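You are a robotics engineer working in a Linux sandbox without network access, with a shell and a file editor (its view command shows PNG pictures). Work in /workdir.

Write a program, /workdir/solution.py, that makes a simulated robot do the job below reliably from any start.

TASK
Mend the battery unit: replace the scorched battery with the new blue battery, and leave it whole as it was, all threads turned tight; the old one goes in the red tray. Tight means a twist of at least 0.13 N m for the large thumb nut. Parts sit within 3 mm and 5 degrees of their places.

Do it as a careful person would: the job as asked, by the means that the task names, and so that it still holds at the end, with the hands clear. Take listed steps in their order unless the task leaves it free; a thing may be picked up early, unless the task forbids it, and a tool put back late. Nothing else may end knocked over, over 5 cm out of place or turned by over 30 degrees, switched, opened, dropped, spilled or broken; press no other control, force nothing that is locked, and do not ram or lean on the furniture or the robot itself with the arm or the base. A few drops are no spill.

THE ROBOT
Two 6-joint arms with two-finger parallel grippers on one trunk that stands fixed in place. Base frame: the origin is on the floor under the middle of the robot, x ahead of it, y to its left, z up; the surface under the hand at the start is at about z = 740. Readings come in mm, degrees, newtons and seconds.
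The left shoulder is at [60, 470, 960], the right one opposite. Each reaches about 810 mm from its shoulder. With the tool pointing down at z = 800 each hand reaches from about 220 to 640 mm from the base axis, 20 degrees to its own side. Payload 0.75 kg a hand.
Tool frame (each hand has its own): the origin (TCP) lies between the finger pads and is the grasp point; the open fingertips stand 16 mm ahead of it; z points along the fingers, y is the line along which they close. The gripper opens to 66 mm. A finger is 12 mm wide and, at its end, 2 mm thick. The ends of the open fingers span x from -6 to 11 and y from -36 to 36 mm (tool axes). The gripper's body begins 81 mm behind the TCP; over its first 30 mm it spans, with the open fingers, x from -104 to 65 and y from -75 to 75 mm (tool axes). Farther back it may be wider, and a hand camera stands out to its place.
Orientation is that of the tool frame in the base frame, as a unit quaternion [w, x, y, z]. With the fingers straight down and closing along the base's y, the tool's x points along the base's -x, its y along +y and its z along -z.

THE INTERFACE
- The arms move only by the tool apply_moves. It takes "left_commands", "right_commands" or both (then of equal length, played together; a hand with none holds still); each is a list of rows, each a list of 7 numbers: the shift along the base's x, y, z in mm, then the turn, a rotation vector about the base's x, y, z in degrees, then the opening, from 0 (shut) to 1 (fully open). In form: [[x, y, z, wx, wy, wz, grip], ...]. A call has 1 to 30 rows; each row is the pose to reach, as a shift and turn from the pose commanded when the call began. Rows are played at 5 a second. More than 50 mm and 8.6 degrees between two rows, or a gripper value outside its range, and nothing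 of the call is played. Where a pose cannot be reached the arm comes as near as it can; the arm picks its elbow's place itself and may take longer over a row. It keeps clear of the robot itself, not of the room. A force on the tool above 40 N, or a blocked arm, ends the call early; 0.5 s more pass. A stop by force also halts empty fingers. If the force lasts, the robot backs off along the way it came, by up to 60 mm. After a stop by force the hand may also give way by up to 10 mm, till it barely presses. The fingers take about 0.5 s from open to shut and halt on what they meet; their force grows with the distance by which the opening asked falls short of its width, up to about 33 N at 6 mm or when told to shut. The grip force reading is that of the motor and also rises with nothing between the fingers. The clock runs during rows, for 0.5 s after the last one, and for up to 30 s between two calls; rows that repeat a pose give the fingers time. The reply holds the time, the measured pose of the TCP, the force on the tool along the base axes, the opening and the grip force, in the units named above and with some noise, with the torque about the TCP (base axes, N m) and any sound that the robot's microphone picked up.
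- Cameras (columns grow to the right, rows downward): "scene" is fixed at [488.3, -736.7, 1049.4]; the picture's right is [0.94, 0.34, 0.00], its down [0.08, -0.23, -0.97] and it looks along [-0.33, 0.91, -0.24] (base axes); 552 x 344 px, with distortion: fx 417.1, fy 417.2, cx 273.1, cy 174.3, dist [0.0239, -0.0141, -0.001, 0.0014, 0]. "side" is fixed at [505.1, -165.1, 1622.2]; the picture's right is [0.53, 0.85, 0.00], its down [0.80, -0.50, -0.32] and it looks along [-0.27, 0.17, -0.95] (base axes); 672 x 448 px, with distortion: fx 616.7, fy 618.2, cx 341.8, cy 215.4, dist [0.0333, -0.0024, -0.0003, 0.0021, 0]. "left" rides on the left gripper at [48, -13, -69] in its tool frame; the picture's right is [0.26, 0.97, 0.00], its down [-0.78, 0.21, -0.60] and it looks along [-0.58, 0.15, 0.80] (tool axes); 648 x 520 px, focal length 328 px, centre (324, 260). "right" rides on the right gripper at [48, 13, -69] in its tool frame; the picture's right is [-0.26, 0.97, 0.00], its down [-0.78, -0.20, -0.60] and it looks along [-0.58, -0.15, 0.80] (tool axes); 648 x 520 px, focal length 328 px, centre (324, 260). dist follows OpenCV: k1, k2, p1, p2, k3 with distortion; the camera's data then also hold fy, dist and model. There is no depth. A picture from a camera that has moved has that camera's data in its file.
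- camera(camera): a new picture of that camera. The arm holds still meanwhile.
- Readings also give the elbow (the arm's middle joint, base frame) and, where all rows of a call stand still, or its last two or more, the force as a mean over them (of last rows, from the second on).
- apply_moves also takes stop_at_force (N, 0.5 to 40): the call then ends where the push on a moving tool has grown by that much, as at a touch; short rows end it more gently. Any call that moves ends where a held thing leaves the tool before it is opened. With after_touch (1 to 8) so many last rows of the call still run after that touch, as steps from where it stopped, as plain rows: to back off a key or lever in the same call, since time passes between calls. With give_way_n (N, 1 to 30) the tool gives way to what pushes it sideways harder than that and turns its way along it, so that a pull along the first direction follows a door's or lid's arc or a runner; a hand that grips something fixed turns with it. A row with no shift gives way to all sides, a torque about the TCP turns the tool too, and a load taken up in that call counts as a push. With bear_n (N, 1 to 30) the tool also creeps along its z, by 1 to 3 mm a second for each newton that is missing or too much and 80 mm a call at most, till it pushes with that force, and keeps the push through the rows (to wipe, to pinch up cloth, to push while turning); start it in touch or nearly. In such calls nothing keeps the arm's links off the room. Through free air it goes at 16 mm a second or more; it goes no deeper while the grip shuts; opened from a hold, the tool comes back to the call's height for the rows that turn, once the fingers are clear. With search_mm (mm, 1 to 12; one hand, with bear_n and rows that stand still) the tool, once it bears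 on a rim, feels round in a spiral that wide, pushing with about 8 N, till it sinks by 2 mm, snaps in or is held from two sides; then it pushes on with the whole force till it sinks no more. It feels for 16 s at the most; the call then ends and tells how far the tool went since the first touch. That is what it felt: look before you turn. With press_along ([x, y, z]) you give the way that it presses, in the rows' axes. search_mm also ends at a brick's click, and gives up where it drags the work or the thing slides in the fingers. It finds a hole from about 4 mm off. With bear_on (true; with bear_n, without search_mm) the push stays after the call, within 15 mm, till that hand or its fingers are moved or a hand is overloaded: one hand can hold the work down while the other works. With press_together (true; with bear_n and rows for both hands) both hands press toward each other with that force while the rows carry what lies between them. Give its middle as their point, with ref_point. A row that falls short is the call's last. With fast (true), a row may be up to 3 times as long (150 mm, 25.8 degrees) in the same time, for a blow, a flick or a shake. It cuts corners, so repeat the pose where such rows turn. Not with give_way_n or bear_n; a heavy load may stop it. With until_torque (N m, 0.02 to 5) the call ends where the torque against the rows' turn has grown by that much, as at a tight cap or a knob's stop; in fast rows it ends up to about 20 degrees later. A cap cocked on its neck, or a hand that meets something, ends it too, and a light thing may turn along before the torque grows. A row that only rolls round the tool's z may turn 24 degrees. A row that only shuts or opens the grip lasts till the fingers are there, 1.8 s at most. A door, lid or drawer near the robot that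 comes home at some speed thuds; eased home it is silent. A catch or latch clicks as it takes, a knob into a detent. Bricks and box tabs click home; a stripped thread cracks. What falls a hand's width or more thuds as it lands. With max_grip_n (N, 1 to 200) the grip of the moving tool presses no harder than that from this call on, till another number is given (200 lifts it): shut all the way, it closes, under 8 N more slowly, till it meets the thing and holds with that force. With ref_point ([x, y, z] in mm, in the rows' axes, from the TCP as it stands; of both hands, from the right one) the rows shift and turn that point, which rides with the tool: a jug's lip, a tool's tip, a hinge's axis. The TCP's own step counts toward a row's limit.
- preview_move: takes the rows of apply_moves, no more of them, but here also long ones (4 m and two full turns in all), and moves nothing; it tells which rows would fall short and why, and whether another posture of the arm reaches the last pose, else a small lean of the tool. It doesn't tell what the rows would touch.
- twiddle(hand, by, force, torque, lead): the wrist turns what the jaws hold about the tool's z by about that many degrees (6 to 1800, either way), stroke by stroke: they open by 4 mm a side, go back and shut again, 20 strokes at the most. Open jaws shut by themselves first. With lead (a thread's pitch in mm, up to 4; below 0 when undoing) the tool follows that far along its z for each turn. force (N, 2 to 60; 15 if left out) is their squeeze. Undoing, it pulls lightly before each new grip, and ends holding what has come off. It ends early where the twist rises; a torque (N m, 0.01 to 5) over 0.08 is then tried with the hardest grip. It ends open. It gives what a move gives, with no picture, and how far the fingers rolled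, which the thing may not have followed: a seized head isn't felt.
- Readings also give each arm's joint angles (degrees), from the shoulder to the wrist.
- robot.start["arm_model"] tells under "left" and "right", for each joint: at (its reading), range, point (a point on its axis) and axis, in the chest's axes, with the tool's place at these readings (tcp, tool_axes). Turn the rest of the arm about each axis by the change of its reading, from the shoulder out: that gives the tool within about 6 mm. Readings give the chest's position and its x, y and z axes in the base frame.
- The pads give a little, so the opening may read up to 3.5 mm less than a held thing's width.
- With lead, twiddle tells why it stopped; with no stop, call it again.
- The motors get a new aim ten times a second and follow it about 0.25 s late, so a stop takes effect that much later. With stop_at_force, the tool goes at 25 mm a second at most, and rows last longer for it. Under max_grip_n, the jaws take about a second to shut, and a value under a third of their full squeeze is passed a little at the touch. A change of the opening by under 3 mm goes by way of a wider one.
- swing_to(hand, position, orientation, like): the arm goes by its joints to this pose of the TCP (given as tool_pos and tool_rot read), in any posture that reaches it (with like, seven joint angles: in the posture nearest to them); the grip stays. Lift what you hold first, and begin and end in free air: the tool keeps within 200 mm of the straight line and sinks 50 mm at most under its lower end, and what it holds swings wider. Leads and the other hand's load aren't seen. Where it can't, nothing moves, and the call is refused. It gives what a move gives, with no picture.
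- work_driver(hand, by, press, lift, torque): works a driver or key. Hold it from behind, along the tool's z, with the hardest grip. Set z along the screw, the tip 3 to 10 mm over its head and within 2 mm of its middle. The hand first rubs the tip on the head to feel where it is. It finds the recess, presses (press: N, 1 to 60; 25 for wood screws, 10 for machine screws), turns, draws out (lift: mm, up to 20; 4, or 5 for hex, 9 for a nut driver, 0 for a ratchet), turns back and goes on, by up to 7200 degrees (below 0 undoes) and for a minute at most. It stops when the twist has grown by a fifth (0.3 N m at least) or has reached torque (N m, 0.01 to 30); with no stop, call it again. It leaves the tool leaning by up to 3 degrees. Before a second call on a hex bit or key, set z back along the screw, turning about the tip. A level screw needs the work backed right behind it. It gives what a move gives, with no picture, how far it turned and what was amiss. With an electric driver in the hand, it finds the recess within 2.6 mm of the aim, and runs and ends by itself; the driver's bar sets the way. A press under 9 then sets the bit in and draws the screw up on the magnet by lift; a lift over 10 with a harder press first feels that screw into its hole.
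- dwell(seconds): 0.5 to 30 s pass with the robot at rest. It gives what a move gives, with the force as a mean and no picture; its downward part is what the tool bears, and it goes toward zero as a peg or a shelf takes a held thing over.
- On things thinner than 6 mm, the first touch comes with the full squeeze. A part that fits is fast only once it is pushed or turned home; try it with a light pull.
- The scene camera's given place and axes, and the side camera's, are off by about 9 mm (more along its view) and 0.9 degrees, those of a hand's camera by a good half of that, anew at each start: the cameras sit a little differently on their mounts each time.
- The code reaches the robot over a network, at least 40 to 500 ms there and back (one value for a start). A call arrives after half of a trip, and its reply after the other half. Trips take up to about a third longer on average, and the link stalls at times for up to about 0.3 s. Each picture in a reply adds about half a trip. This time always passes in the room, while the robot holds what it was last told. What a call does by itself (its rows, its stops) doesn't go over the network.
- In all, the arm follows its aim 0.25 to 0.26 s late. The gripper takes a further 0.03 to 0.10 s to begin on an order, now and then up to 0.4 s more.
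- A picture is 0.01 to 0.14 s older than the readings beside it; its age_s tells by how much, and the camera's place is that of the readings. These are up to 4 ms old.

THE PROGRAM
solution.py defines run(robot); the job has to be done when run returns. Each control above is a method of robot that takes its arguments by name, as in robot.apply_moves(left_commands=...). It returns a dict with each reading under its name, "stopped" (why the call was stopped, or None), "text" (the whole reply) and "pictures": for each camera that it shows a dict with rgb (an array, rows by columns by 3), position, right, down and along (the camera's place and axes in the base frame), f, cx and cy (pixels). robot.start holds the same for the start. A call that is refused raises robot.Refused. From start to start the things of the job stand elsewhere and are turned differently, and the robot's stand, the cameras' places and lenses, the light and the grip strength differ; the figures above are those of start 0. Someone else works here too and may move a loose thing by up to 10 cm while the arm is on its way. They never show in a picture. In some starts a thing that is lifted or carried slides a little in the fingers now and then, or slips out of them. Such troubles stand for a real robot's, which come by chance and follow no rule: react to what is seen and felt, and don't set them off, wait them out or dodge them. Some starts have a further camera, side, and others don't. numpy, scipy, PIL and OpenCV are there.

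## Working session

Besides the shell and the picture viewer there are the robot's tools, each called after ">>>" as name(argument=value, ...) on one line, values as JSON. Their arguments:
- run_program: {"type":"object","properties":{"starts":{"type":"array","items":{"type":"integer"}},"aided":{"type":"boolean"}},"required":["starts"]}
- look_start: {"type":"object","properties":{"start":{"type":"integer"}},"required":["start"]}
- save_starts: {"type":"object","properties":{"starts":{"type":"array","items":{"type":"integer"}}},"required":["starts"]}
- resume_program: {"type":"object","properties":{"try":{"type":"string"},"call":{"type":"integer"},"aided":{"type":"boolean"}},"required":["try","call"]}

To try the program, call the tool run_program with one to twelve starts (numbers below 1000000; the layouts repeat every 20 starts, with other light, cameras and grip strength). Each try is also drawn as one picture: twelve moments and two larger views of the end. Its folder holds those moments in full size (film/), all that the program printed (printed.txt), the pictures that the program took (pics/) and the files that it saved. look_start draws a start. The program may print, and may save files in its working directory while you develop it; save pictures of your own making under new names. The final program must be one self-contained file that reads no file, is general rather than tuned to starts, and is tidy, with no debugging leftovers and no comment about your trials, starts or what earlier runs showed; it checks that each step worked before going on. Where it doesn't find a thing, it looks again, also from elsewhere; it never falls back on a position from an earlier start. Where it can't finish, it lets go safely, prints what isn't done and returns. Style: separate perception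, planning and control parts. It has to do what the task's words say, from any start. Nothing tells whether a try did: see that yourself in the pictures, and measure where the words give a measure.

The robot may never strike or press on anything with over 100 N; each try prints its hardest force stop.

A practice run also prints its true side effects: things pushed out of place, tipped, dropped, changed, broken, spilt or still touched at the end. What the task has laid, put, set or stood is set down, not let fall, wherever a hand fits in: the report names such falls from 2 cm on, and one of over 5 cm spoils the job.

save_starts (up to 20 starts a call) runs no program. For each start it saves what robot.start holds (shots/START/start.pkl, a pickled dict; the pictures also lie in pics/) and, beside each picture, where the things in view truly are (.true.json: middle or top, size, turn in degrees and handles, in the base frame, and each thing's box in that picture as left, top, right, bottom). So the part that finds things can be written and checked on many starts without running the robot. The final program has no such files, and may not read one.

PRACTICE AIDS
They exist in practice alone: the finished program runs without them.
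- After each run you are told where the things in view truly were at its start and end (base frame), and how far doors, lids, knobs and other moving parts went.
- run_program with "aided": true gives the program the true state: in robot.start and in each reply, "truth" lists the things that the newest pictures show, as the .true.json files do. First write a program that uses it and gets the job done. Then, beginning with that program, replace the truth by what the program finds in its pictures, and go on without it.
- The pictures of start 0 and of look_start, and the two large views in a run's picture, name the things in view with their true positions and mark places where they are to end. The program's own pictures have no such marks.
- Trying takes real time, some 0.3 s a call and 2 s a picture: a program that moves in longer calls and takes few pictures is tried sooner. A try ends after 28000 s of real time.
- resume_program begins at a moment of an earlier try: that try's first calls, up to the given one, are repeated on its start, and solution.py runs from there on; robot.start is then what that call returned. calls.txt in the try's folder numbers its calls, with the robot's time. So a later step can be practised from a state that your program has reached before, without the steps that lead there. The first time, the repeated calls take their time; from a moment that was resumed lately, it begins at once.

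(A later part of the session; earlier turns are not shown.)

```bash
cd /workdir/src && cat l_skills.py
```

```text
# ======================================================================================
# Control: looking, picking up, setting down and fitting in
# ======================================================================================

class Trouble(Exception):
    """A step did not work out."""


class Hands:
    """What the two hands can do.  One works at a time while the other rests out of its way."""

    SAFE_HEIGHT = BENCH + 135
    # Where to try when a part catches: along the tool's x and y, and a twist.  The camera tells x least well.
    ASIDE = ((0, 0, 0), (1.5, 0, 0.7), (-1.5, 0, -0.7), (0, 1.2, -0.4), (0, -1.2, 0.4))

    def __init__(self, rig, arms, scene, planner):
        self.rig, self.arms, self.scene, self.bench, self.planner = rig, arms, scene, scene.bench, planner
        self.resting, self.calibrated = set(), set()
        self.surveyed = False
        self.touched = False    # the case may have been pushed since the last picture

    # ---- moving

    def check_hold(self, arm):
        part = self.scene.held(arm)
        if part and arm.gap < 0.6 * self.planner.grip(part).width:
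            part.lose()
            raise Trouble(f"the {part.name} has slipped out of the fingers")

    def press(self, arm, *targets, stride=2.0, wait=3, touching=True):
        """A slow move that may end in touch; returns why it was stopped, or None."""
        self.touched |= touching and outside(self.scene.case.pose, targets[-1][:3, 3], CASE_HALF) < 40
        stopped = arm.travel(*targets, stride=stride, wait=wait, touching=touching)
        if stopped:
            note('stopped', stopped[:150], arm.gap)  #dbg
            arm.set_grip(arm.grip)
        self.check_hold(arm)
        return stopped

    def move(self, arm, *targets, stride=25.0, wait=3):
        """A move through free air; at the edge of its reach the arm may stay a little short."""
        stopped = self.press(arm, *targets, stride=stride, wait=wait, touching=False)
        if stopped and not (OUT_OF_REACH in stopped and length(motion(arm.tool, targets[-1])[:3]) < 15):
            raise Trouble(f"the {arm.side} arm was stopped on its way")

    def _rise(self, arm):
        """The poses by which the hand gets straight up to the safe height."""
        tool = arm.tool
        if tool[2, 3] > self.SAFE_HEIGHT - 10:
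            return []
        clear = raised(tool, max(BENCH + 85 - tool[2, 3], 0))
        return [clear, arm.within_reach(raised(tool, self.SAFE_HEIGHT - tool[2, 3]))]

    def rest(self, arm):
        if arm not in self.resting:
            place = self.planner.resting_place(arm)
            if self._rise(arm):
                self.move(arm, *self._rise(arm), place, wait=0)
            arm.swing(place[:3, 3])
            self.resting.add(arm)

    def use(self, arm):
        for other in self.arms:
            if other is not arm:
                self.rest(other)
        self.resting.discard(arm)

    def approach(self, arm, target):
        """Bring the empty hand over the top of everything to a pose above the work."""
        self.use(arm)
        over = arm.within_reach(raised(target, max(self.SAFE_HEIGHT - target[2, 3], 0)))
        self.move(arm, *self._rise(arm), over, arm.within_reach(target, 5))

    def open(self, arm, gap):
        arm.set_grip(gap / FULL_GAP)

    # ---- looking

    def picture(self, arm):
        if self.touched:
            self.scene.registration.loosen_case(1.5, 1.0)
            self.touched = False
        self.scene.registration.follow(arm)
        return Sight(View(self.rig.call("camera", camera=arm.side)["pictures"][arm.side]), arm)

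    def look(self, arm, part):
        """A picture in which the part is found; whatever the hand holds is followed as well."""
        scene, sight = self.scene, self.picture(arm)
        note('look', arm.side, part.name, 'call', len(self.rig.robot.log) - 1)  #dbg
        self.check_hold(arm)
        if scene.held(arm):
            scene.track_held(sight)
        if part is not scene.case:
            scene.track(sight, scene.case)
        if not part.holder and not scene.find(sight, part):
            if part is scene.case:
                self.surveyed = False
            else:
                part.lose()
            raise Trouble(f"the {part.name} isn't where it was")
        return sight

    def _calibrate(self, arm, sights):
        mount, fit = max((calibrate_mount(sight.view, arm.mount, arm.gap) for sight in sights),
                         key=lambda result: result[1].support)
        note('mount', arm.side, round(fit.support, 2), offset(arm.mount, mount))  #dbg
        if fit.support > 0.5:
            arm.mount = mount
            self.calibrated.add(arm)

    def survey(self):
        """Look over the bench from high up, find every part that isn't known, and map the free places."""
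        scene, sights, self.surveyed = self.scene, [], False
        for wide in (False, True):
            for arm in self.arms:
                self.rest(arm)
                self.use(arm)
                self.open(arm, FULL_GAP)
                own = []
                for viewpoint in self.planner.viewpoints(arm, wide):
                    self.move(arm, viewpoint, stride=35)
                    own.append(self.picture(arm))
                if arm not in self.calibrated:
                    self._calibrate(arm, own)
                self.surveyed |= any([scene.find(sight, scene.case) for sight in own])
                sights += own
            if self.surveyed:
                self.bench.draw(sights)
                if all([part.known or self._find_in(sights, part) for part in scene.parts]):
                    return self.bench.mark_clutter()
        missing = [part for part in scene.parts if not part.known] or [scene.case]
        raise Trouble(f"the {missing[0].name} is nowhere to be seen")

    def inspect(self, part, expected):
        """Look closely at where a part is expected; tells whether it lies about there."""
        arm, tool = self.planner.close_view(part, expected[:3, 3])
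        arm.grip = 1.0
        self.approach(arm, tool)
        sight = self.picture(arm)
        note('inspect', arm.side, part.name, expected[:3, 3], 'call', len(self.rig.robot.log) - 1)  #dbg
        self.scene.watch_case(sight)
        return self.scene.identify(sight, part, expected)

    def _find_in(self, sights, part):
        """Find a part with the help of pictures from afar.  One that may have fallen is looked at closely."""
        if part.pose is None or part is self.scene.tray:
            return self.scene.locate(sights, part)
        scene, guesses = self.scene, []
        for _, guess in scene.hints(sights, part, fallen=True):
            apart = all(length(guess[:2, 3] - other[:2, 3]) > 25 for other in guesses)
            if apart and self.planner.in_reach(guess[:3, 3]):
                guesses.append(guess)
        if part is scene.nut and length(scene.off_seat(part, part.pose)[0][:2]) < 15:
            guesses.insert(1, scene.seat(part))
        if part is scene.new:
            guesses.insert(2, raised(scene.good.pose, 2 * BATTERY_HALF[2]))
        return any(self.inspect(part, guess) for guess in guesses[:4])

    def seek(self, part):
        """Look for a part around the place where it was last.  The nut is too small to be seen
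        from afar, so it is sought to either side of that place as well."""
        last = part.pose
        for aside in (0, -200, 200) if part is self.scene.nut else (0,):
            part.rest = pose((0, aside, 0)) @ last
            arm = max(self.arms, key=lambda arm: arm.spare_reach(hand_pose(part.pose[:3, 3])))
            arm.grip, sights = 1.0, []
            for tool in self.planner.lookouts(arm, part.pose[:3, 3]):
                self.approach(arm, tool)
                sights.append(self.picture(arm))
                note('lookout', arm.side, part.name, 'call', len(self.rig.robot.log) - 1)  #dbg
                self.scene.watch_case(sights[-1])
            if self._find_in(sights, part):
                return
        part.rest = last

    # ---- picking up and setting down

    def close_on(self, arm, part, grasp):
        """Go the last way down, and shut the fingers on the part."""
        target = part.pose @ grasp
        self.press(arm, target, stride=5)
        if arm.tool[2, 3] < target[2, 3] + 9:    # else a finger has landed on something
            arm.settle(target, (1, 1, 1.5, 1.2, 1.2, 3 if part is self.scene.nut else 1), 4)
        note('at', part.name, motion(target, arm.tool))  #dbg
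        if part is self.scene.old and part.mounted:    # only its upper half stands out of the pocket
            arm.bear(3)
        arm.set_grip(0, max_grip_n=200)
        if abs(arm.gap - self.planner.grip(part).width) > 4.5:
            self.planner.misses.append(target)
            if not part.mounted:
                part.lose()
            raise Trouble(f"the fingers have missed the {part.name}")

    def pick(self, arm, part, grasp):
        scene, planned, lying = self.scene, part.pose, part.lying
        arm.grip = self.planner.grip(part).opening / FULL_GAP
        self.approach(arm, raised(planned @ grasp, 55))
        for height in (20, None):
            self.look(arm, scene.case if part.mounted else part)
            change = offset(planned, part.pose)
            if length(change[:2]) > 25 or abs(change[5]) > 15 or part.lying != lying:
                raise Trouble(f"the {part.name} has been moved")
            if height:
                self.move(arm, arm.within_reach(raised(part.pose @ grasp, height), 5), stride=12)
        self.close_on(arm, part, grasp)
        part.attach(arm)
        self.lift(arm)

    def lift(self, arm):
        """Draw the held part straight up, clear of what it sat in, and see how it is held."""
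        scene, start = self.scene, arm.tool
        part = scene.held(arm)
        self.press(arm, raised(start, 15), stride=3)
        on_stud = part in (scene.nut, scene.bar) and length(scene.off_seat(part, part.pose)[0][:2]) < NUT_RADIUS
        if on_stud and scene.case_rise(self.picture(arm)) > 4:
            self.press(arm, raised(start, -2), stride=3)
            scene.bar.put(scene.seat(scene.bar), mounted=True)    # only the nut's thread can hold it so
            scene.nut.put(raised(scene.seat(scene.nut), THREAD_LENGTH), mounted=True)
            self.let_go(arm)
            raise Trouble(f"the unit comes up with the {part.name}")
        self.move(arm, self.planner.route(part, part.pose)[0], stride=6)
        self.look(arm, part)
        note('in hand', part.in_hand[:3, 3], part.in_hand[:2, 2] * 57.3, arm.gap)  #dbg

    def carry_to(self, arm, goal):
        self.move(arm, *self.planner.route(self.scene.held(arm), goal))

    def let_go(self, arm):
        arm.bear(-0.5)
        self.open(arm, arm.gap + 12)
        self.move(arm, arm.tool @ pose((0, 0, -35)), stride=8)

    def lower(self, arm, goal):
        """Lower the held part until it, or a fingertip, meets the ground; tells whether it got that far."""
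        part = self.scene.held(arm)
        target = goal @ inverse(part.in_hand)
        tips = carry(target, [(x, 0, TIP_Z) for x in TIP_X])[:, 2].min()
        target = raised(target, max(goal[2, 3] - np.abs(goal[2, :3]) @ part.half - tips, 0))
        self.move(arm, raised(target, 10), stride=8)
        self.press(arm, raised(target, -4), stride=3)
        note('down', part.name, part.pose[2, 3] - goal[2, 3], arm.tool[2, 3] - target[2, 3])  #dbg
        return arm.tool[2, 3] - target[2, 3] < 7

    def release(self, arm, goal):
        """Let go of the lowered part, and see where it has come to lie."""
        part = self.scene.held(arm)
        settled = tilt_of(goal) < 5 and part.pose[2, 3] - goal[2, 3] < 7
        part.put(level_pose(*part.pose[:2, 3], goal[2, 3], yaw_of(part.pose)))
        self.let_go(arm)
        if settled:
            self.look(arm, part)
        else:
            part.lose()
            if not self.inspect(part, part.pose):
                raise Trouble(f"the {part.name} has rolled away")

    def park(self, arm, onward):
        """Set the held part down on a free place of the bench.  Where the hand is held up on the way
        down, try elsewhere; if that happens again, it is the part that hangs lower than thought."""
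        part, held_up = self.scene.held(arm), False
        for _ in range(5):
            move = self.planner.choose(part, self.planner.parking(part, onward))
            if move.goal is None:
                break
            note('park', part.name, move.goal[:3, 3] - self.scene.case.pose[:3, 3], yaw_of(move.goal), move.cost)  #dbg
            self.carry_to(arm, move.goal)
            self.bench.recheck(self.look(arm, part))
            if self.planner.room(part, move.goal[None])[0] > 4:
                if self.lower(arm, move.goal) or held_up:
                    return self.release(arm, move.goal)
                held_up = True
                self.bench.strike_out(move.goal[:3, 3])
                self.lift(arm)
        raise Trouble(f"there is no free place for the {part.name}")

    def lay_in_tray(self, arm):
        part = self.scene.held(arm)
        for _ in range(4):
            move = self.planner.choose(part, self.planner.tray())
            if move.goal is None:
                break
            self.carry_to(arm, move.goal)
            before = self.scene.tray.pose
            self.look(arm, self.scene.tray)
            change = self.scene.tray.pose[:3, 3] - before[:3, 3]
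            if length(change) < 15:
                if self.lower(arm, pose(change) @ move.goal):
                    return self.release(arm, pose(change) @ move.goal)
                break
        raise Trouble(f"the {part.name} doesn't get down into the tray")

    # ---- putting right what has fallen

    def drag(self, part):
        """Press on the part's top with the shut fingertips, and slide it to where it is easier to take."""
        cost, arm, touch, goal = self.planner.drag(part)
        note('drag', part.name, cost, goal[:3, 3] - part.pose[:3, 3])  #dbg
        if np.isinf(cost):
            raise Trouble(f"no hand reaches the {part.name}")
        arm.grip = 0.02
        self.approach(arm, raised(part.pose @ touch, 30))
        self.press(arm, raised(part.pose @ touch, -2), stride=3)
        self.press(arm, goal @ inverse(part.pose) @ raised(arm.tool, -5), stride=4)
        self.move(arm, raised(arm.tool, 40), stride=8)
        part.lose()
        if not self.inspect(part, goal):
            raise Trouble(f"the {part.name} has slid away")

    def _take_over(self, giver, taker, grasp):
        """With the hands facing each other, close in on the giver's part by sight and take it."""
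        part, scene = self.scene.held(giver), self.scene
        seen, leeway = part.pose, scene.FOUND
        for back in (55, 30, 16):
            self.move(taker, seen @ part.body @ grasp @ pose((0, 0, -back)), stride=10)
            self.check_hold(giver)
            sight = self.picture(taker)
            fit = scene.fit(sight, part, seen, leeway)
            note('take over', back, 'call', len(self.rig.robot.log) - 1, fit is not None and offset(seen, fit))  #dbg
            if fit is None:
                raise Trouble(f"the {part.name} isn't seen in the other hand")
            seen, leeway = fit, scene.HELD
        target = seen @ part.body @ grasp
        self.move(taker, target, stride=3)
        taker.settle(target, (1, 1, 1, 2, 2, 2), 5)
        note('taker at', offset(target, taker.tool))  #dbg
        taker.set_grip(0, max_grip_n=200)
        if abs(taker.gap - self.planner.grip(part).width) > 4.5:
            self.open(taker, FULL_GAP)
            raise Trouble(f"the other hand has missed the {part.name}")
        self.open(giver, giver.gap + 14)
        part.put(seen @ part.body)
        part.lying = UPRIGHT
        part.attach(taker)

    def turn_over(self, giver):
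        """Turn the held part over by passing it to the other hand."""
        part, taker = self.scene.held(giver), next(arm for arm in self.arms if arm is not giver)
        meeting, grasp = self.planner.meeting(giver, taker, part)
        apart = pose((0, 0, -110))
        stations = {giver: meeting @ apart, taker: meeting @ part.in_hand @ part.body @ grasp @ apart}
        self.move(giver, *self._rise(giver), hand_pose(stations[giver][:3, 3]), wait=0)
        self.resting.clear()
        try:
            self.open(taker, self.planner.grip(part).opening + 6)
            self.move(giver, stations[giver])
            self.move(taker, stations[taker])
            self.move(giver, meeting, stride=15)
            self._take_over(giver, taker, grasp)
        finally:
            for arm in sorted(self.arms, key=lambda arm: arm is part.holder):
                away = hand_pose(stations[arm][:3, 3]) if arm is part.holder else self.planner.resting_place(arm)
                arm.travel(stations[arm], stride=10, wait=0)
                arm.travel(away)
        self.use(taker)
        self.look(taker, part)

    # ---- fitting in

    def over_seat(self, part, yaw, height, aside=(0, 0, 0)):
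        """The tool's pose with which the held part stands so high over its seat."""
        x, y, twist = aside
        return self.scene.seat(part) @ level_pose(0, 0, height, yaw + twist) @ inverse(part.in_hand) @ pose((x, y, 0))

    def _height(self, part):
        return self.scene.off_seat(part, part.pose)[0][2]

    def _hover(self, arm, yaw, height, aside=(0, 0, 0)):
        spin = 5.0 if self.scene.held(arm) is self.scene.nut else 0.35
        arm.settle(self.over_seat(self.scene.held(arm), yaw, height, aside), (0.4, 0.4, 2.5, 0.8, 0.8, spin), 4)
        self.check_hold(arm)

    def line_up(self, arm, yaw, entry, aside=(0, 0, 0)):
        """Hold the part just above the height at which it would first touch, and right over its seat."""
        part, scene = self.scene.held(arm), self.scene
        self.carry_to(arm, scene.seat(part) @ level_pose(0, 0, 0, yaw))
        before = scene.case.pose
        self.look(arm, scene.case)
        if length(scene.case.pose[:2, 3] - before[:2, 3]) > 15:
            raise Trouble("the unit has been moved")
        if not part.sits_well:
            raise Trouble(f"the {part.name} hangs askew in the fingers")
        self.move(arm, self.over_seat(part, yaw, entry + 6), stride=5)
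        for _ in range(3):
            self._hover(arm, yaw, entry + 5)
            self.look(arm, scene.case)
            miss = motion(arm.tool, self.over_seat(part, yaw, entry + 5))
            note('line up', miss)  #dbg
            if length(miss[:2]) < 1.5 and (abs(miss[5]) < 1 or part is scene.nut):
                break
        self._hover(arm, yaw, entry + 4, aside)

    def _pass(self, arm, yaw, entry):
        """Lower the part past a rim at this height; where it catches, lift it and try a little aside.
        Tells whether it passed."""
        part = self.scene.held(arm)
        for aside in self.ASIDE:
            if any(aside):
                self.press(arm, self.over_seat(part, yaw, entry + 4, aside))
                self._hover(arm, yaw, entry + 3, aside)
            self.press(arm, self.over_seat(part, yaw, entry - 6, aside))
            note('pass', entry, aside, self.scene.off_seat(part, part.pose))  #dbg
            if self._height(part) < entry - 2.5:
                return True
        return False

    def fit_in(self, arm, goal):
        """Put the held battery into its pocket, or the bar onto the stud and the pins."""
        part, scene = self.scene.held(arm), self.scene
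        yaw = 180.0 * round(yaw_of(inverse(scene.seat(part)) @ goal) / 180)
        foot = scene.seat(part)[2, 3] - part.half[2] - BENCH
        entries = [top - foot for top in ((STUD_TOP, PIN_TOP) if part is scene.bar else (DECK,))]
        for _ in range(3):
            self.line_up(arm, yaw, entries[0])
            if all(self._pass(arm, yaw, entry) for entry in entries):
                tips_below = TIP_Z - part.in_hand[2, 3]
                home = 0.0 if part is scene.bar else max(tips_below, 0.0)    # the fingertips meet the deck first
                self.press(arm, self.over_seat(part, yaw, home - 4), stride=3)
                note('home', home, scene.off_seat(part, part.pose))  #dbg
                part.put(scene.seat(part), mounted=True)
                self.let_go(arm)
                return self.confirm_seated(arm, part)
            self.press(arm, raised(arm.tool, entries[0] + 8 - self._height(part)), stride=3)
        raise Trouble(f"the {part.name} doesn't go into its place")

    def confirm_seated(self, arm, part):
        scene = self.scene
        seen = scene.fit(self.look(arm, scene.case), part, part.pose, scene.HELD)
        note('seated', seen is not None and scene.off_seat(part, seen))  #dbg
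        if seen is None or not scene.seated(part, seen):
            part.lose()
            raise Trouble(f"the {part.name} isn't seated")
```

```bash
cd /workdir/src && grep -n "sits_well" -B3 -A14 e_models.py f_scene.py h_plan.py | head -150; sed -n 1,400p m_thread.py
```

```text
e_models.py-131-        self.mounted = False     # it is a part of the unit
e_models.py-132-        self.perched = False     # it lies on other parts, at a height and slant that must be seen
e_models.py-133-        self.holder, self.in_hand = None, None
e_models.py:134:        self.sits_well = False   # it was last seen about square in the fingers
e_models.py-135-
e_models.py-136-    @property
e_models.py-137-    def body(self):
e_models.py-138-        return pose(rotation=turn(self.lying * self.hinge))
e_models.py-139-
e_models.py-140-    @property
e_models.py-141-    def half(self):
e_models.py-142-        return np.abs(self.body[:3, :3]) @ self._size
e_models.py-143-
e_models.py-144-    @property
e_models.py-145-    def solid(self):
e_models.py-146-        return self._solid.placed(self.body)
e_models.py-147-
e_models.py-148-    @property
--
f_scene.py-442-                    seen[:3, 3] = sight.level(seen, part.pose[2, 3])[:3, 3]
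f_scene.py-443-                part.in_hand = inverse(sight.tool) @ seen
f_scene.py-444-                break
f_scene.py:445:        part.sits_well = seen is not None and tilt_of(part.in_hand) < 12
f_scene.py-446-
f_scene.py-447-    def measure_nut(self, sight):
f_scene.py-448-        """How high the nut stands above its seat on the stud, or None if it isn't on the stud."""
f_scene.py-449-        seen = self.fit(sight, self.nut, self.nut.pose, (0.3, 0.3, 1.5, 0.3, 0.3, 0.01))
f_scene.py-450-        if seen is None:
f_scene.py-451-            return None
f_scene.py-452-        rise = self.off_seat(self.nut, seen)[0][2]
f_scene.py-453-        self.nut.rest = raised(self.seat(self.nut), rise)
f_scene.py-454-        return rise
f_scene.py-455-
f_scene.py-456-
f_scene.py-457-def large_patches(mask, cells):
f_scene.py-458-    labels, sizes = cv2.connectedComponentsWithStats(mask.astype(np.uint8))[1:3]
f_scene.py-459-    return mask & (sizes[labels, cv2.CC_STAT_AREA] >= cells)


class NutTurner:
    """Turns the thumb nut in strokes of the wrist's last joint, with a look before each new grip."""

    SWEEP = 165.0                  # the joint goes this far to either side
    FREE = THREAD_LENGTH - 0.5     # height above its seat at which the nut rests loose on the stud
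    INWARD = 0.6                   # from the pads' edge; a nut held farther off the joint's axis drags the case
    STIFFNESS = 0.17               # N m for each degree by which the joint trails its aim
    FRICTION = 0.07                # N m that the joint itself takes
    SNUG, FAIR, TIGHT = 0.07, 0.17, 0.25

    def __init__(self, hands):
        self.hands, self.scene, self.nut = hands, hands.scene, hands.scene.nut
        self.thread_left = 0.0     # the nut surely has this far to go to its seat
        self.snug = False          # it has been felt to reach its seat

    def _arm(self):
        return max(self.hands.arms, key=lambda arm: arm.spare_reach(hand_pose(self.nut.pose[:3, 3])))

    def _tool(self, arm, roll, height):
        """The tool so high over the nut's middle, with the last joint at this angle."""
        place = self.nut.pose[:3, 3] + (0, 0, height)
        return hand_pose(place, roll - arm.roll_at(hand_pose(place)))

    def _come_over(self, arm, roll):
        arm.grip = self.hands.planner.grip(self.nut).opening / FULL_GAP
        self.hands.approach(arm, self._tool(arm, 0.9 * roll, 65))
        self.hands.look(arm, self.scene.case)
        self.hands.move(arm, self._tool(arm, 0.9 * roll, 28), stride=12)
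        arm.roll(roll - arm.roll_angle)

    def _upright(self, arm, height):
        return hand_pose(self.nut.pose[:3, 3] + (0, 0, height), yaw_of(arm.tool) + 180)

    def _rise(self, arm):
        """How high the nut stands above its seat."""
        rise = self.scene.measure_nut(self.hands.look(arm, self.scene.case))
        note('rise', rise)  #dbg
        if rise is None:
            self.nut.lose()
            raise Trouble("the thumb nut isn't on the stud")
        return rise

    def _grip(self, arm):
        """Take hold of the nut and bear on it lightly; returns how the last joint trails in free air."""
        target = self._upright(arm, 13.3) @ pose((-self.INWARD, 0, 0))
        self.hands.press(arm, target, stride=5)
        arm.settle(target, (1.2, 1, 2, 1.2, 1.2, 5), 4)
        note('grip', motion(target, arm.tool)[:3])  #dbg
        slack = arm.roll_trail
        arm.set_grip(0, max_grip_n=200)
        if abs(arm.gap - self.hands.planner.grip(self.nut).width) > 4.5:
            raise Trouble("the fingers have missed the thumb nut")
        arm.bear(2)
        return slack

    def _stroke(self, arm, roll):
        """Turn the gripped nut till the last joint is at this angle; returns how far the nut has climbed."""
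        start = arm.roll_angle
        stopped = arm.roll(roll - start)
        self.hands.touched = True
        self.hands.check_hold(arm)
        if stopped or arm.gap < 0.6 * self.hands.planner.grip(self.nut).width:
            raise Trouble("the fingers have slid off the thumb nut")
        return THREAD_PITCH * (arm.roll_angle - start) / 360

    def _draw_back(self, arm, roll):
        """Let go, and turn the hand back above the nut."""
        self.hands.open(arm, self.hands.planner.grip(self.nut).opening)
        self.hands.move(arm, self._upright(arm, 26), stride=8, wait=1)
        arm.roll(roll - arm.roll_angle)

    def _comes_off(self, arm):
        """Pull lightly on the gripped nut; tells whether it leaves the unit."""
        before = arm.tool[2, 3]
        arm.pull(7.0)
        rise = arm.tool[2, 3] - before
        note('pull', rise)  #dbg
        if rise > 3 and rise - self.scene.case_rise(self.hands.picture(arm)) > 2.5:
            return True
        arm.bear(1)
        return False

    def unscrew(self):
        """Ends with the nut in the hand."""
        arm = self._arm()
        self._come_over(arm, -self.SWEEP)
        undone = self._rise(arm)
        for _ in range(14):
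            self._grip(arm)
            undone += self._stroke(arm, self.SWEEP)
            over = arm.tool[2, 3] - self.scene.seat(self.nut)[2, 3] - self.FREE
            if undone > THREAD_LENGTH - 0.1 and self._comes_off(arm):
                self.nut.put(level_pose(*arm.tool[:2, 3], arm.tool[2, 3] - over))
                self.nut.attach(arm)
                return self.hands.lift(arm)
            self._draw_back(arm, -self.SWEEP)
            undone = max(undone, self._rise(arm) - 0.3)
        raise Trouble("the thumb nut doesn't come off")

    def start(self, arm):
        """Set the held nut on the stud and give it its first turn."""
        hands, nut = self.hands, self.nut
        entry = STUD_TOP + BENCH - (self.scene.seat(nut)[2, 3] - NUT_HALF_HEIGHT)
        for aside in hands.ASIDE:
            tool = self.scene.seat(nut) @ inverse(nut.in_hand)
            yaw = self.SWEEP - 8 - arm.roll_at(tool)
            hands.line_up(arm, yaw, entry, aside)
            hands.press(arm, hands.over_seat(nut, yaw, self.FREE - 3.5, aside))
            arm.bear(4)
            note('on stud', self.scene.off_seat(nut, nut.pose)[0])  #dbg
            self._stroke(arm, -self.SWEEP)
            if not self._comes_off(arm):
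                self.thread_left, self.snug = THREAD_LENGTH - THREAD_PITCH, False
                nut.put(raised(self.scene.seat(nut), self.thread_left), mounted=True)
                return self._draw_back(arm, self.SWEEP)
            hands.lift(arm)
        raise Trouble("the thumb nut doesn't take the thread")

    def _feel_home(self, arm, slack):
        """Turn on in short steps to the end of the stroke; returns the twist once the nut is tight.
        The twist has to show both in the torque and in how far the last joint trails.  Fingers that
        slip over the flutes for long at a fair twist can give no more.  The nut creeps in the fingers
        during a stroke, so it gets a fresh grip for the last turn."""
        last, best, slipping = 0.0, 0.0, 0.0
        while arm.roll_angle > 10 - self.SWEEP:
            step = 6.0 if last > self.SNUG or self.snug else 15.0
            if arm.roll(-step, wait=1):
                if best > self.FAIR:
                    return best
                raise Trouble("the wrist was stopped while it turned the thumb nut")
            torque = arm.reading("ft_torque")[2]
            now = min(self.STIFFNESS * (slack - arm.roll_trail) - self.FRICTION, torque)
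            note('twist %.0f %.2f' % (arm.roll_angle, now), arm.reading('ft_torque')[2], arm.gap) if now > 0.06 or last > 0.06 else 0  #dbg
            last, best = now, max(best, (now + last) / 2)
            slipping += step * (best > self.FAIR)
            if best > self.TIGHT or now > 1.5 * self.TIGHT or slipping > 60:
                arm.roll(now / self.STIFFNESS)
                return max(best, now)
            if torque > self.FAIR and not self.snug:
                self.snug = True
                if arm.roll_angle < self.SWEEP - 90:
                    break
        return None

    def tighten(self):
        """Run the nut down and turn it tight; returns the twist."""
        arm = self._arm()
        if length(arm.tool[:3, 3] - self.nut.pose[:3, 3]) > 40 or arm.roll_angle < self.SWEEP - 10:
            self._come_over(arm, self.SWEEP)
        for _ in range(18):
            far = min(self.thread_left, self._rise(arm) - 1.2) > 1.3
            self.thread_left -= THREAD_PITCH
            slack = self._grip(arm)
            if far:
                self._stroke(arm, -self.SWEEP)
            else:
                twist = self._feel_home(arm, slack)
                if twist:
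                    self._draw_back(arm, arm.roll_angle)
                    if self._rise(arm) < 2.5:
                        return twist
                    raise Trouble("the thumb nut is stuck above the bar")
            self._draw_back(arm, self.SWEEP)
        raise Trouble("the thumb nut doesn't come tight")
```

```bash
cd /workdir && grep -n "== put on the thumb nut" -A22 runs/058_start30/notes.txt | head -70 | cut -c1-220
```

```text
198:== put on the thumb nut call 241 t 497.90
199-fetch thumb nut 0 left False 53 roll 88.00 tilt 0.00
200-look left thumb nut call 244
201-    fit case 0 1.00 19 [-0.22 -0.15 -0.04  0.    0.04 -0.03] [0.65 0.34 1.02] 0.23
202-    nut 0 0.92 [404.78 148.41 746.  ] 0.00 [0.]
203-   identify thumb nut [(0, np.float64(0.92), [405.0, 148.0, 746.0])]
204-look left thumb nut call 246
205-    fit case 0 1.00 8 [-0.18 -0.34  0.02 -0.01  0.01 -0.04] [1.16 0.46 1.23] 0.37
206-    nut 0 0.83 [403.8  148.36 746.  ] 0.00 [0.]
207-   identify thumb nut [(0, np.float64(0.83), [404.0, 148.0, 746.0])]
208-at thumb nut [-0.18  0.46  0.49  0.42 -0.13 -0.18]
209-look left thumb nut call 252
210-    fit thumb nut 0 0.70 23 [ 0.22  0.18  0.7   0.    0.01 -0.  ] [0.52 0.16 0.99] 0.37
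211-    nut z 0.71
212-    fit case 0 1.00 13 [-0.58 -0.48 -0.1  -0.01  0.11 -0.06] [0.74 0.36 1.05] 0.69
213-in hand [ 1.65 -0.13 13.38] [-0.39  0.1 ] 22.30
214-look left case call 254
215-    fit thumb nut 0 0.53 19 [ 0.45 -0.07  1.06 -0.    0.01 -0.  ] [0.6  0.22 1.13] 0.55
216-    fit thumb nut 0 0.57 17 [-0.2  -0.11  0.32 -0.    0.   -0.  ] [0.62 0.21 1.14] 0.16
217-    fit case 0 0.98 155 [-0.56 -0.06  0.02 -0.2   0.46 -0.1 ] [0.06 0.11 0.18] 1.01
218-!! Trying to put on the thumb nut: the thumb nut hangs askew in the fingers.
219-call 254
220-    fit case 0 0.95 157 [ 0.51  0.07 -0.23 -0.3   0.12  0.05] [0.07 0.12 0.22] 0.08
--
238:== put on the thumb nut call 266 t 554.90
239-fetch thumb nut 0 left False 58 roll 58.00 tilt 0.00
240-look left thumb nut call 268
241-    fit case 0 1.00 47 [-0.7  -0.47  0.08  0.    0.08 -0.04] [0.43 0.23 0.67] 0.72
242-    nut 0 0.87 [407.46 148.62 746.  ] 0.00 [0.]
243-   identify thumb nut [(0, np.float64(0.87), [407.0, 149.0, 746.0])]
244-look left thumb nut call 270
245-    fit case 0 1.00 11 [-0.43 -0.15 -0.06  0.03 -0.09 -0.01] [0.5  0.35 0.91] 0.65
246-    nut 0 0.98 [406.54 148.94 746.  ] 0.00 [0.]
247-   identify thumb nut [(0, np.float64(0.98), [407.0, 149.0, 746.0])]
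248-at thumb nut [ 0.24 -0.16  0.4  -0.07 -0.06 -0.2 ]
249-look left thumb nut call 275
250-    fit thumb nut 0 0.53 17 [ 2.6  -0.72 -0.87  0.01  0.    0.  ] [0.69 0.2  1.58] 1.00
251-    fit thumb nut 0 0.50 16 [ 2.78 -0.75 -0.43  0.   -0.    0.  ] [0.74 0.22 1.71] 0.42
252-    fit case 0 0.90 23 [-0.39  0.04  0.    0.01 -0.04 -0.04] [0.47 0.27 0.79] 0.46
253-in hand [ 1.8  0.  13. ] [-0.11 -0.04] 21.10
254-look left case call 277
255-    fit thumb nut 0 0.56 14 [ 0.44 -0.22  0.66  0.    0.   -0.  ] [0.65 0.3  1.62] 0.37
256-    fit thumb nut 0 0.56 14 [ 0.49 -0.24  0.81  0.    0.   -0.  ] [0.65 0.29 1.6 ] 0.41
257-    fit case 0 0.96 141 [-0.41  0.33  0.09 -0.13  0.49 -0.04] [0.07 0.1  0.2 ] 1.05
258-!! Trying to put on the thumb nut: the thumb nut hangs askew in the fingers.
259-call 277
260-    fit case 0 0.96 149 [ 0.34 -0.18 -0.17 -0.31 -0.    0.06] [0.08 0.12 0.27] 0.06
--
277:== put on the thumb nut call 289 t 605.70
278-fetch thumb nut 0 left False 58 roll 57.00 tilt 0.00
279-look left thumb nut call 291
280-    fit case 0 1.00 40 [-0.57 -0.12 -0.    0.01  0.03 -0.06] [0.44 0.25 0.66] 0.47
281-    nut 0 0.89 [407.12 149.6  746.  ] 0.00 [0.]
282-   identify thumb nut [(0, np.float64(0.89), [407.0, 150.0, 746.0])]
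283-look left thumb nut call 293
284-    fit case 0 1.00 11 [-0.31 -0.22  0.01  0.02 -0.07 -0.  ] [0.49 0.36 0.89] 0.59
285-    nut 0 0.97 [406.27 150.29 746.  ] 0.00 [0.]
286-   identify thumb nut [(0, np.float64(0.97), [406.0, 150.0, 746.0])]
287-at thumb nut [-0.13 -0.18  0.19 -0.13 -0.02 -0.16]
288-look left thumb nut call 298
289-    fit thumb nut 0 0.58 18 [ 2.68 -0.47 -0.41  0.    0.   -0.  ] [0.69 0.16 1.58] 0.93
290-    fit thumb nut 0 0.58 18 [ 2.8  -0.51 -0.04 -0.    0.   -0.  ] [0.68 0.15 1.55] 0.36
291-    fit case 0 0.90 23 [-0.4   0.07 -0.1   0.02 -0.03 -0.02] [0.48 0.27 0.78] 0.51
292-in hand [ 1.63  0.   13.  ] [-0.05 -0.09] 21.10
293-look left case call 301
294-    fit thumb nut 0 0.52 12 [ 0.17  0.27  0.65  0.    0.01 -0.  ] [0.53 0.19 1.11] 0.34
295-    fit thumb nut 0 0.52 12 [ 0.17  0.27  0.67  0.    0.01 -0.  ] [0.54 0.19 1.13] 0.34
296-    fit case 0 1.00 147 [-0.31  0.02  0.14 -0.16  0.39  0.09] [0.07 0.1  0.2 ] 0.88
297-!! Trying to put on the thumb nut: the thumb nut hangs askew in the fingers.
298-call 301
```

```bash
cd /workdir/src && sed -n 150,456p f_scene.py
```

```text
                  self.new: (0, -POCKET_Y, middle), self.bar: (0, 0, bar),
                  self.nut: (0, 0, bar + BAR_HALF[2] + NUT_HALF_HEIGHT)}
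        return self.case.pose @ pose(places[part])

    def off_seat(self, part, p):
        """How far the pose p lies from the part's seat; end for end makes no difference."""
        between = inverse(self.seat(part)) @ p
        return between[:3, 3], tilt_of(between), 0.0 if part is self.nut else wrap(yaw_of(between), 180)

    def seated(self, part, p):
        shift, tilt, yaw = self.off_seat(part, p)
        return np.abs(shift).max() < 2.5 and tilt < 3 and abs(yaw) < 3

    def in_tray(self, part):
        return (self.tray.pose is not None and part.known and not (part.holder or part.perched)
                and outside(self.tray.pose, part.pose[:3, 3], TRAY_HALF) < -BATTERY_HALF[1])

    def held(self, arm):
        return next((part for part in self.parts if part.holder is arm), None)

    def tops(self, points, margin=0.0, skip=None):
        """How high above the bench the resting parts reach within the margin of each point."""
        tops = np.zeros(points.shape[:-1])
        for part in self.parts:
            if part.known and part.holder is None and part is not skip:
                slant = np.abs(part.rest[2, :2]) @ part.half[:2]
                for block in part.blocks:
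                    near = outside(part.rest @ pose((*block.centre, 0)), points, block.half) < margin
                    tops = np.maximum(tops, near * (part.rest[2, 3] + block.top + slant - BENCH))
        return tops

    def _placed(self, part, p):
        """The poses of the part and of all that is mounted on it, were it at p."""
        if part is not self.case:
            return {part: p}
        shift = p @ inverse(part.pose)
        return {member: shift @ member.pose for member in self.parts if member.mounted}

    def _outline(self, sight, placed):
        """What the camera sees of the placed parts.  The nut rides up and down, so it tells nothing of the case."""
        eye = sight.camera[:3, 3]
        poses = {**{part: part.pose for part in self.parts if part.known}, **placed}
        solids = {part: part.solid.placed(p) for part, p in poses.items()}
        return Outline.joined(
            in_sight(part.outline(carry(inverse(p), eye)).placed(p), eye,
                     sight.fingers + [solid for other, solid in solids.items() if other is not part])
            for part, p in placed.items() if part is not self.nut or self.case not in placed)

    def _match(self, sight, part, guess, leeway, learn=False):
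        """Lay the part's outline on the picture near the guess; None where it doesn't fit there.
        With learn, what the leeway doesn't account for is put down to the arm and to the case."""
        pivot = guess @ pose((0, 0, DECK)) if part is self.case else guess
        if part is self.nut and part.holder is sight.arm:    # too small to tell its distance and slant well
            leeway = (*leeway[:2], 2.0, 0.3, 0.3, 0.01)
        effect = self.registration.effect(sight, pivot, self.case.pose if part.mounted else None)
        own = np.diag(np.square(leeway))
        doubt = own if part.holder else own + self.registration.doubt(effect)
        fit = best_fit(sight.view, sight.camera, lambda shift: self._outline(sight, self._placed(part, shift @ guess)),
                       pivot, doubt)
        note('    fit', part.name, part.lying, round(fit.support, 2), fit.points, fit.step, np.sqrt(np.diag(fit.spread))[:3], fit.surprise)  #dbg
        support, points = (0.45, 20) if part is self.nut else (0.65, 80 if part is self.case and not learn else 28)
        vague = max(fit.spread[0, 0], fit.spread[1, 1]) > (5.0 if part in (self.case, self.tray) else 2.5) ** 2
        if fit.support < support or fit.points < points or fit.surprise > 5.5 or vague:
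            return None
        if not learn:
            return Match(merit(fit), nudged(pivot, fit.step) @ inverse(pivot) @ guess, part.lying)
        self._put_case(moved(self.case.pose, self.registration.learn(effect, doubt, fit)))
        return Match(merit(fit), nudged(guess, own @ np.linalg.solve(doubt, fit.step)), part.lying)

    def fit(self, sight, part, guess, leeway, learn=False):
        """The part's pose by its outline near the guess, or None."""
        match = self._match(sight, part, guess, leeway, learn)
        return match.pose if match else None

    def _overlay_nut(self, sight, place, ground, roll, yaw, reach):
        """Match the nut's marks near the line of sight to a place, for one way to lie on a ground so high."""
        lying, eye, to_camera = 90 * round(roll / 90), sight.camera[:3, 3], inverse(sight.camera)
        rotation = turn((0, 0, yaw)) @ turn(roll * self.nut.hinge)
        z = BENCH + ground + np.abs(turn(roll * self.nut.hinge)[2]) @ (NUT_RIM, 0, NUT_HALF_HEIGHT)
        body = pose(sight.level(pose(place), z)[:3, 3], rotation)
        solids = [part.solid.placed(part.pose) for part in self.parts if part.known and part is not self.nut]
        marks = in_sight(nut_marks(carry(inverse(body), eye)).placed(body), eye, sight.fingers + solids)
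        score, way = best_overlay(sight.view, marks.placed(to_camera), carry(to_camera, body[:3, 3]), reach)
        place = sight.level(pose(carry(sight.camera, way)), z)[:3, 3]
        disc = np.array([ring_outline(place, radius, "metal").points for radius in (5.0, 8.5)])
        coloured = sight.view.sample(sight.view.project(carry(to_camera, disc)), sight.view.colours["vivid"]).mean()
        under, beside = self.tops(disc, skip=self.nut), self.tops(place, 15.0, skip=self.nut)
        rests = abs(under.max() - ground) < 2 if roll == lying else under.min() - 2 < ground < beside - 2
        # Marks are found by chance more readily where the collar or the flutes show, and among other parts.
        score -= 0.18 * (lying != UPRIGHT) + 0.12 * (roll != lying) + 0.15 * (beside > TRAY_WALL + 1)
        score -= 0.5 * coloured + 0.4 * (not rests)
        return Match(score, pose(place, rotation @ turn(-lying * self.nut.hinge)), lying)

    def _spot_nut(self, sight, guess):
        """The matches for the nut about the guess: the best of all the ways to lie there, if it is good enough."""
        place = guess[:3, 3]
        grounds = np.unique(self.tops(plan_grid(place, (16, 16), 4.0, 0.0), skip=self.nut).round())
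        rolls = (25, 50, ON_SIDE, 130, 155) if len(grounds) > 1 else (ON_SIDE,)
        ways = [(UPRIGHT, yaw_of(guess)), (UPSIDE_DOWN, yaw_of(guess))]
        ways += [(roll, yaw) for roll in rolls for yaw in range(0, 360, 20 if roll == ON_SIDE else 45)]
        tried = [(self._overlay_nut(sight, place, ground, roll, yaw, 13.0), ground, roll, yaw)
                 for ground in grounds for roll, yaw in ways]
        best = max((self._overlay_nut(sight, match.pose[:3, 3], ground, roll, yaw + twist, 2.0)
                    for match, ground, roll, yaw in sorted(tried, key=lambda trial: -trial[0].merit)[:4]
                    for twist in ((-10, -5, 0, 5, 10) if roll % 180 else (0,))), key=lambda match: match.merit)
        note('    nut', best.lying, best.merit, best.pose[:3, 3], tilt_of(best.pose), grounds)  #dbg
        return [best] if best.merit > 0.5 else []

    def _pattern(self, part, yaw, step):
        """The part's bands as masks of a plan view; the lower parts of a group show only in part."""
        grid = plan_grid((0, 0), np.full(2, length(part.half[:2]) + 20), step, 0.0)
        covered, masks = np.zeros(grid.shape[:2], bool), []
        for member, p in reversed(self._placed(part, level_pose(0, 0, 0, yaw)).items()):
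            distance = outside(p, grid, member.half, member.rounding)
            for band in member.bands:
                mask = (distance > band.inner) & (distance < band.outer) & ~covered
                if member is part or (band.sign > 0 and band.colour in HUES):
                    masks.append((band.colour, (band.sign * mask / max(mask.sum(), 1)).astype(np.float32)))
            covered |= distance < 1
        return masks

    def _twin_mask(self, sight):
        """The good battery looks like the new one.  This hides all that is seen in line with it,
        unless the picture shows that something lies on it."""
        good = self.good
        edges = carry(inverse(sight.camera), self._outline(sight, {good: good.pose}).points)
        in_view = sight.view.contains(sight.view.project(edges)).sum() > 60
        if in_view and not self._match(sight, good, good.pose, self.NEAR):
            return []
        return [good.solid.placed(good.pose).shrunk_toward(sight.camera[:3, 3])]

    def _is_twin(self, sight, seen):
        """Whether what was taken for the new battery is the good one."""
        eye = sight.camera[:3, 3]
        edges = self.new.outline(carry(inverse(seen), eye)).placed(seen)
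        return (length(seen[:3, 3] - self.good.pose[:3, 3]) < 15
                or any(mask.hides(eye, edges.points, margin=2.0).mean() > 0.6 for mask in self._twin_mask(sight)))

    def _scores(self, sight, part, grid, yaws):
        """How well the part's pattern, at each of the yaws, matches the picture all over a level grid."""
        patterns = [self._pattern(part, yaw, length(grid[0, 1] - grid[0, 0])) for yaw in yaws]
        solids = [other.solid.placed(other.pose) for other in self.parts if other.known and other is not part
                  and (other.holder or (other.mounted and part is not self.case))]
        solids += self._twin_mask(sight) if part is self.new else []
        colours = sight.plan(grid, {name for name, _ in patterns[0]}, solids)
        return np.array([np.mean([cv2.filter2D(colours[name], -1, mask, borderType=cv2.BORDER_CONSTANT)
                                  for name, mask in pattern], 0) for pattern in patterns])

    def _search(self, sight, part, ground):
        """Likely poses of the part, each with its worth, if it lies so high above the bench."""
        if part is self.case:
            z, top = BENCH, BENCH + DECK + BATTERY_HALF[2]
            yaws = yaw_of(part.pose) + np.arange(-60, 61, 10) if part.known else np.arange(0, 360, 10)
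        else:
            z = BENCH + ground + part.half[2]
            top, yaws = z + part.half[2], np.arange(0, 180, 10)
        grid = plan_grid(sight.tool[:2, 3], (300, 400), 3.0, top)
        return [(score, level_pose(*place, z, yaws[k]))
                for score, k, place in peaks(self._scores(sight, part, grid, yaws), grid, 3)]

    def _search_nut(self, sight, nut, ground):
        """The same for the nut, around where it was.  A ring of edges is a weak sign, so its marks decide."""
        z = BENCH + ground + NUT_HALF_HEIGHT
        grid = plan_grid(nut.pose[:2, 3], (150, 150), 1.25, z + NUT_HALF_HEIGHT)
        scores = self._scores(sight, nut, grid, [0]) * (np.abs(self.tops(grid, skip=nut) - ground) < 5)
        ways = [(UPRIGHT, 0)] + [(ON_SIDE, yaw) for yaw in range(0, 180, 30) if ground == 0]
        guesses = [level_pose(*place, z) for _, _, place in peaks(scores, grid, 5)]
        return [(max(self._overlay_nut(sight, guess[:3, 3], ground, *way, 6.0).merit for way in ways), guess)
                for guess in guesses]

    def _put_case(self, p):
        for member, place in self._placed(self.case, p).items():
            member.put(place, member.mounted)

    def track(self, sight, part):
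        """Follow a resting part that lies about where it is believed to; tells whether it does."""
        if part is self.nut:
            return part.known and self._take_best(sight, part, self._spot_nut(sight, part.pose))
        leeway = self.FIXED if part is self.case else self.LOOSE if part.perched else self.NEAR
        seen = self.fit(sight, part, part.pose, leeway, learn=not part.perched) if part.known else None
        if seen is not None and part is not self.case:
            part.rest = seen if part.perched else level_pose(*seen[:2, 3], part.rest[2, 3], yaw_of(seen))
        return seen is not None

    def watch_case(self, sight):
        """Follow the case; where it should be in the picture and isn't, search for it."""
        place = sight.view.project(carry(inverse(sight.camera), self.case.pose[:3, 3]))
        if not self.track(sight, self.case) and sight.view.contains(place, 40):
            self.locate([sight], self.case)

    def case_rise(self, sight):
        """How high above the bench the picture shows the case."""
        seen = self.fit(sight, self.case, self.case.pose, self.LOOSE)
        note('case rise', seen is not None and seen[2, 3] - BENCH)  #dbg
        return 0.0 if seen is None else seen[2, 3] - BENCH

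    def hints(self, sights, part, fallen):
        """Where the pictures seem to show the part, the best first.  A fallen one may lie on the unit,
        but not in or on any bulky thing."""
        part.lying, grounds = UPRIGHT, [0.0]
        if fallen:
            steps = (DECK, DECK + BATTERY_HALF[2], DECK + BATTERY_HALF[2] + 2 * BAR_HALF[2])
            grounds += steps if part is self.nut else steps[:1]
        search = self._search_nut if part is self.nut else self._search
        found = [(worth, sight, guess) for sight in sights for ground in grounds
                 for worth, guess in search(sight, part, ground)]
        return [(sight, guess) for _, sight, guess in sorted(found, key=lambda hit: -hit[0])
                if not fallen or self.bench.headroom(guess[:3, 3]) > 20]

    def locate(self, sights, part):
        """Search whole pictures for a part that stands upright on the bench."""
        for sight, guess in [(sights[-1], part.pose)] * part.known + self.hints(sights, part, fallen=False)[:7]:
            note('   candidate', part.name, guess[:3, 3], yaw_of(guess))  #dbg
            seen = self.fit(sight, part, guess, self.FOUND)
            if seen is not None and self._take(sight, part, seen):
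                return True
        return False

    def _ways_to_lie(self, sight, part, guess):
        """The matches for all the ways in which the part may lie about the guess."""
        ground = self.tops(guess[:3, 3], 5.0, skip=part)
        aslant = self.tops(guess[:3, 3], length(part.half[:2]), skip=part) > TRAY_WALL + 1
        for part.lying, yaw in part.ways:
            starts = [sight.level(guess, BENCH + ground + part.half[2]) @ level_pose(0, 0, 0, yaw)]
            if aslant and part.lying != ON_SIDE:    # it may lean on the case's edge, by any of its sides
                middle = sight.level(guess, BENCH + max(ground, DECK / 2) + part.half[2])
                pitch, roll = np.minimum(np.degrees(DECK / (2 * part.half[:2])), 35)
                starts += [middle @ pose(rotation=turn(lean))
                           for lean in ((-roll, 0, 0), (roll, 0, 0), (0, -pitch, 0), (0, pitch, 0))]
            matches = [self._match(sight, part, start, self.LOOSE if aslant else self.FALLEN) for start in starts]
            yield from (match for match in matches if match and match.merit > 30)

    def identify(self, sight, part, expected):
        """Find a part that may have fallen, and tell how it lies, in a picture from close by."""
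        guesses = []
        for guess in [expected] + [guess for _, guess in self.hints([sight], part, fallen=True)[:7]]:
            if sight.shows_well(guess[:3, 3]) and all(length(guess[:2, 3] - other[:2, 3]) > 10 for other in guesses):
                guesses.append(guess)
        return self._take_best(sight, part, [match for guess in guesses[:4] for match in (
            self._spot_nut(sight, guess) if part is self.nut else self._ways_to_lie(sight, part, guess))])

    def _take_best(self, sight, part, matches):
        note('   identify', part.name, [(m.lying, round(m.merit, 2), m.pose[:3, 3].round().tolist()) for m in sorted(matches, key=lambda m: -m.merit)[:4]])  #dbg
        for match in sorted(matches, key=lambda match: -match.merit):
            part.lying = match.lying
            if self._take(sight, part, match.pose):
                return True
        return False

    def _take(self, sight, part, seen):
        """Accept a pose that a search has found, unless the part cannot lie there."""
        if part is self.case:
            self._put_case(sight.level(seen, BENCH))
            self.registration.loosen_case(40, 15)
            return self.track(sight, part)
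        if part is self.new and self._is_twin(sight, seen):
            return False
        footprint = carry(seen, plan_grid((0, 0), part.half, 2.0, 0.0))
        ground = self.tops(footprint, 4.0, skip=part).max() * (part is not self.tray)
        floor = min(ground, self.tops(seen[:3, 3], skip=part), TRAY_WALL)
        height = seen[2, 3] - part.half[2] - BENCH
        if not -25 < height < ground + 25:
            return False
        fits = part is not self.tray and part.lying == UPRIGHT
        shift = self.off_seat(part, seen)[0] if fits else None
        if fits and part is self.nut and self.bar.mounted and length(shift[:2]) < NUT_RADIUS / 2:
            part.put(raised(self.seat(part), np.clip(shift[2], 0, THREAD_LENGTH)), mounted=True)
        elif fits and self.seated(part, seen):
            part.put(self.seat(part), mounted=True)
        elif ground > TRAY_WALL + 1 and (height > floor + 5 or tilt_of(seen) > 8):
            part.put(seen, perched=True)
        else:
            part.put(sight.level(seen, BENCH + floor + part.half[2]))
        return True

    def find(self, sight, part):
        if self.track(sight, part):
            return True
        if part in (self.case, self.tray):
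            return self.locate([sight], part)
        return self.identify(sight, part, part.pose)

    def track_held(self, sight):
        """See how the held part sits in the fingers."""
        part = self.held(sight.arm)
        if part is self.nut and part.lying != UPRIGHT:
            return
        for leeway in (self.HELD, self.LOOSE):
            seen = self.fit(sight, part, part.pose, leeway)
            if seen is not None:
                if part is self.nut:
                    note('    nut z', (seen - part.pose)[2, 3])  #dbg
                    seen[:3, 3] = sight.level(seen, part.pose[2, 3])[:3, 3]
                part.in_hand = inverse(sight.tool) @ seen
                break
        part.sits_well = seen is not None and tilt_of(part.in_hand) < 12

    def measure_nut(self, sight):
        """How high the nut stands above its seat on the stud, or None if it isn't on the stud."""
        seen = self.fit(sight, self.nut, self.nut.pose, (0.3, 0.3, 1.5, 0.3, 0.3, 0.01))
        if seen is None:
            return None
        rise = self.off_seat(self.nut, seen)[0][2]
        self.nut.rest = raised(self.seat(self.nut), rise)
        return rise
```

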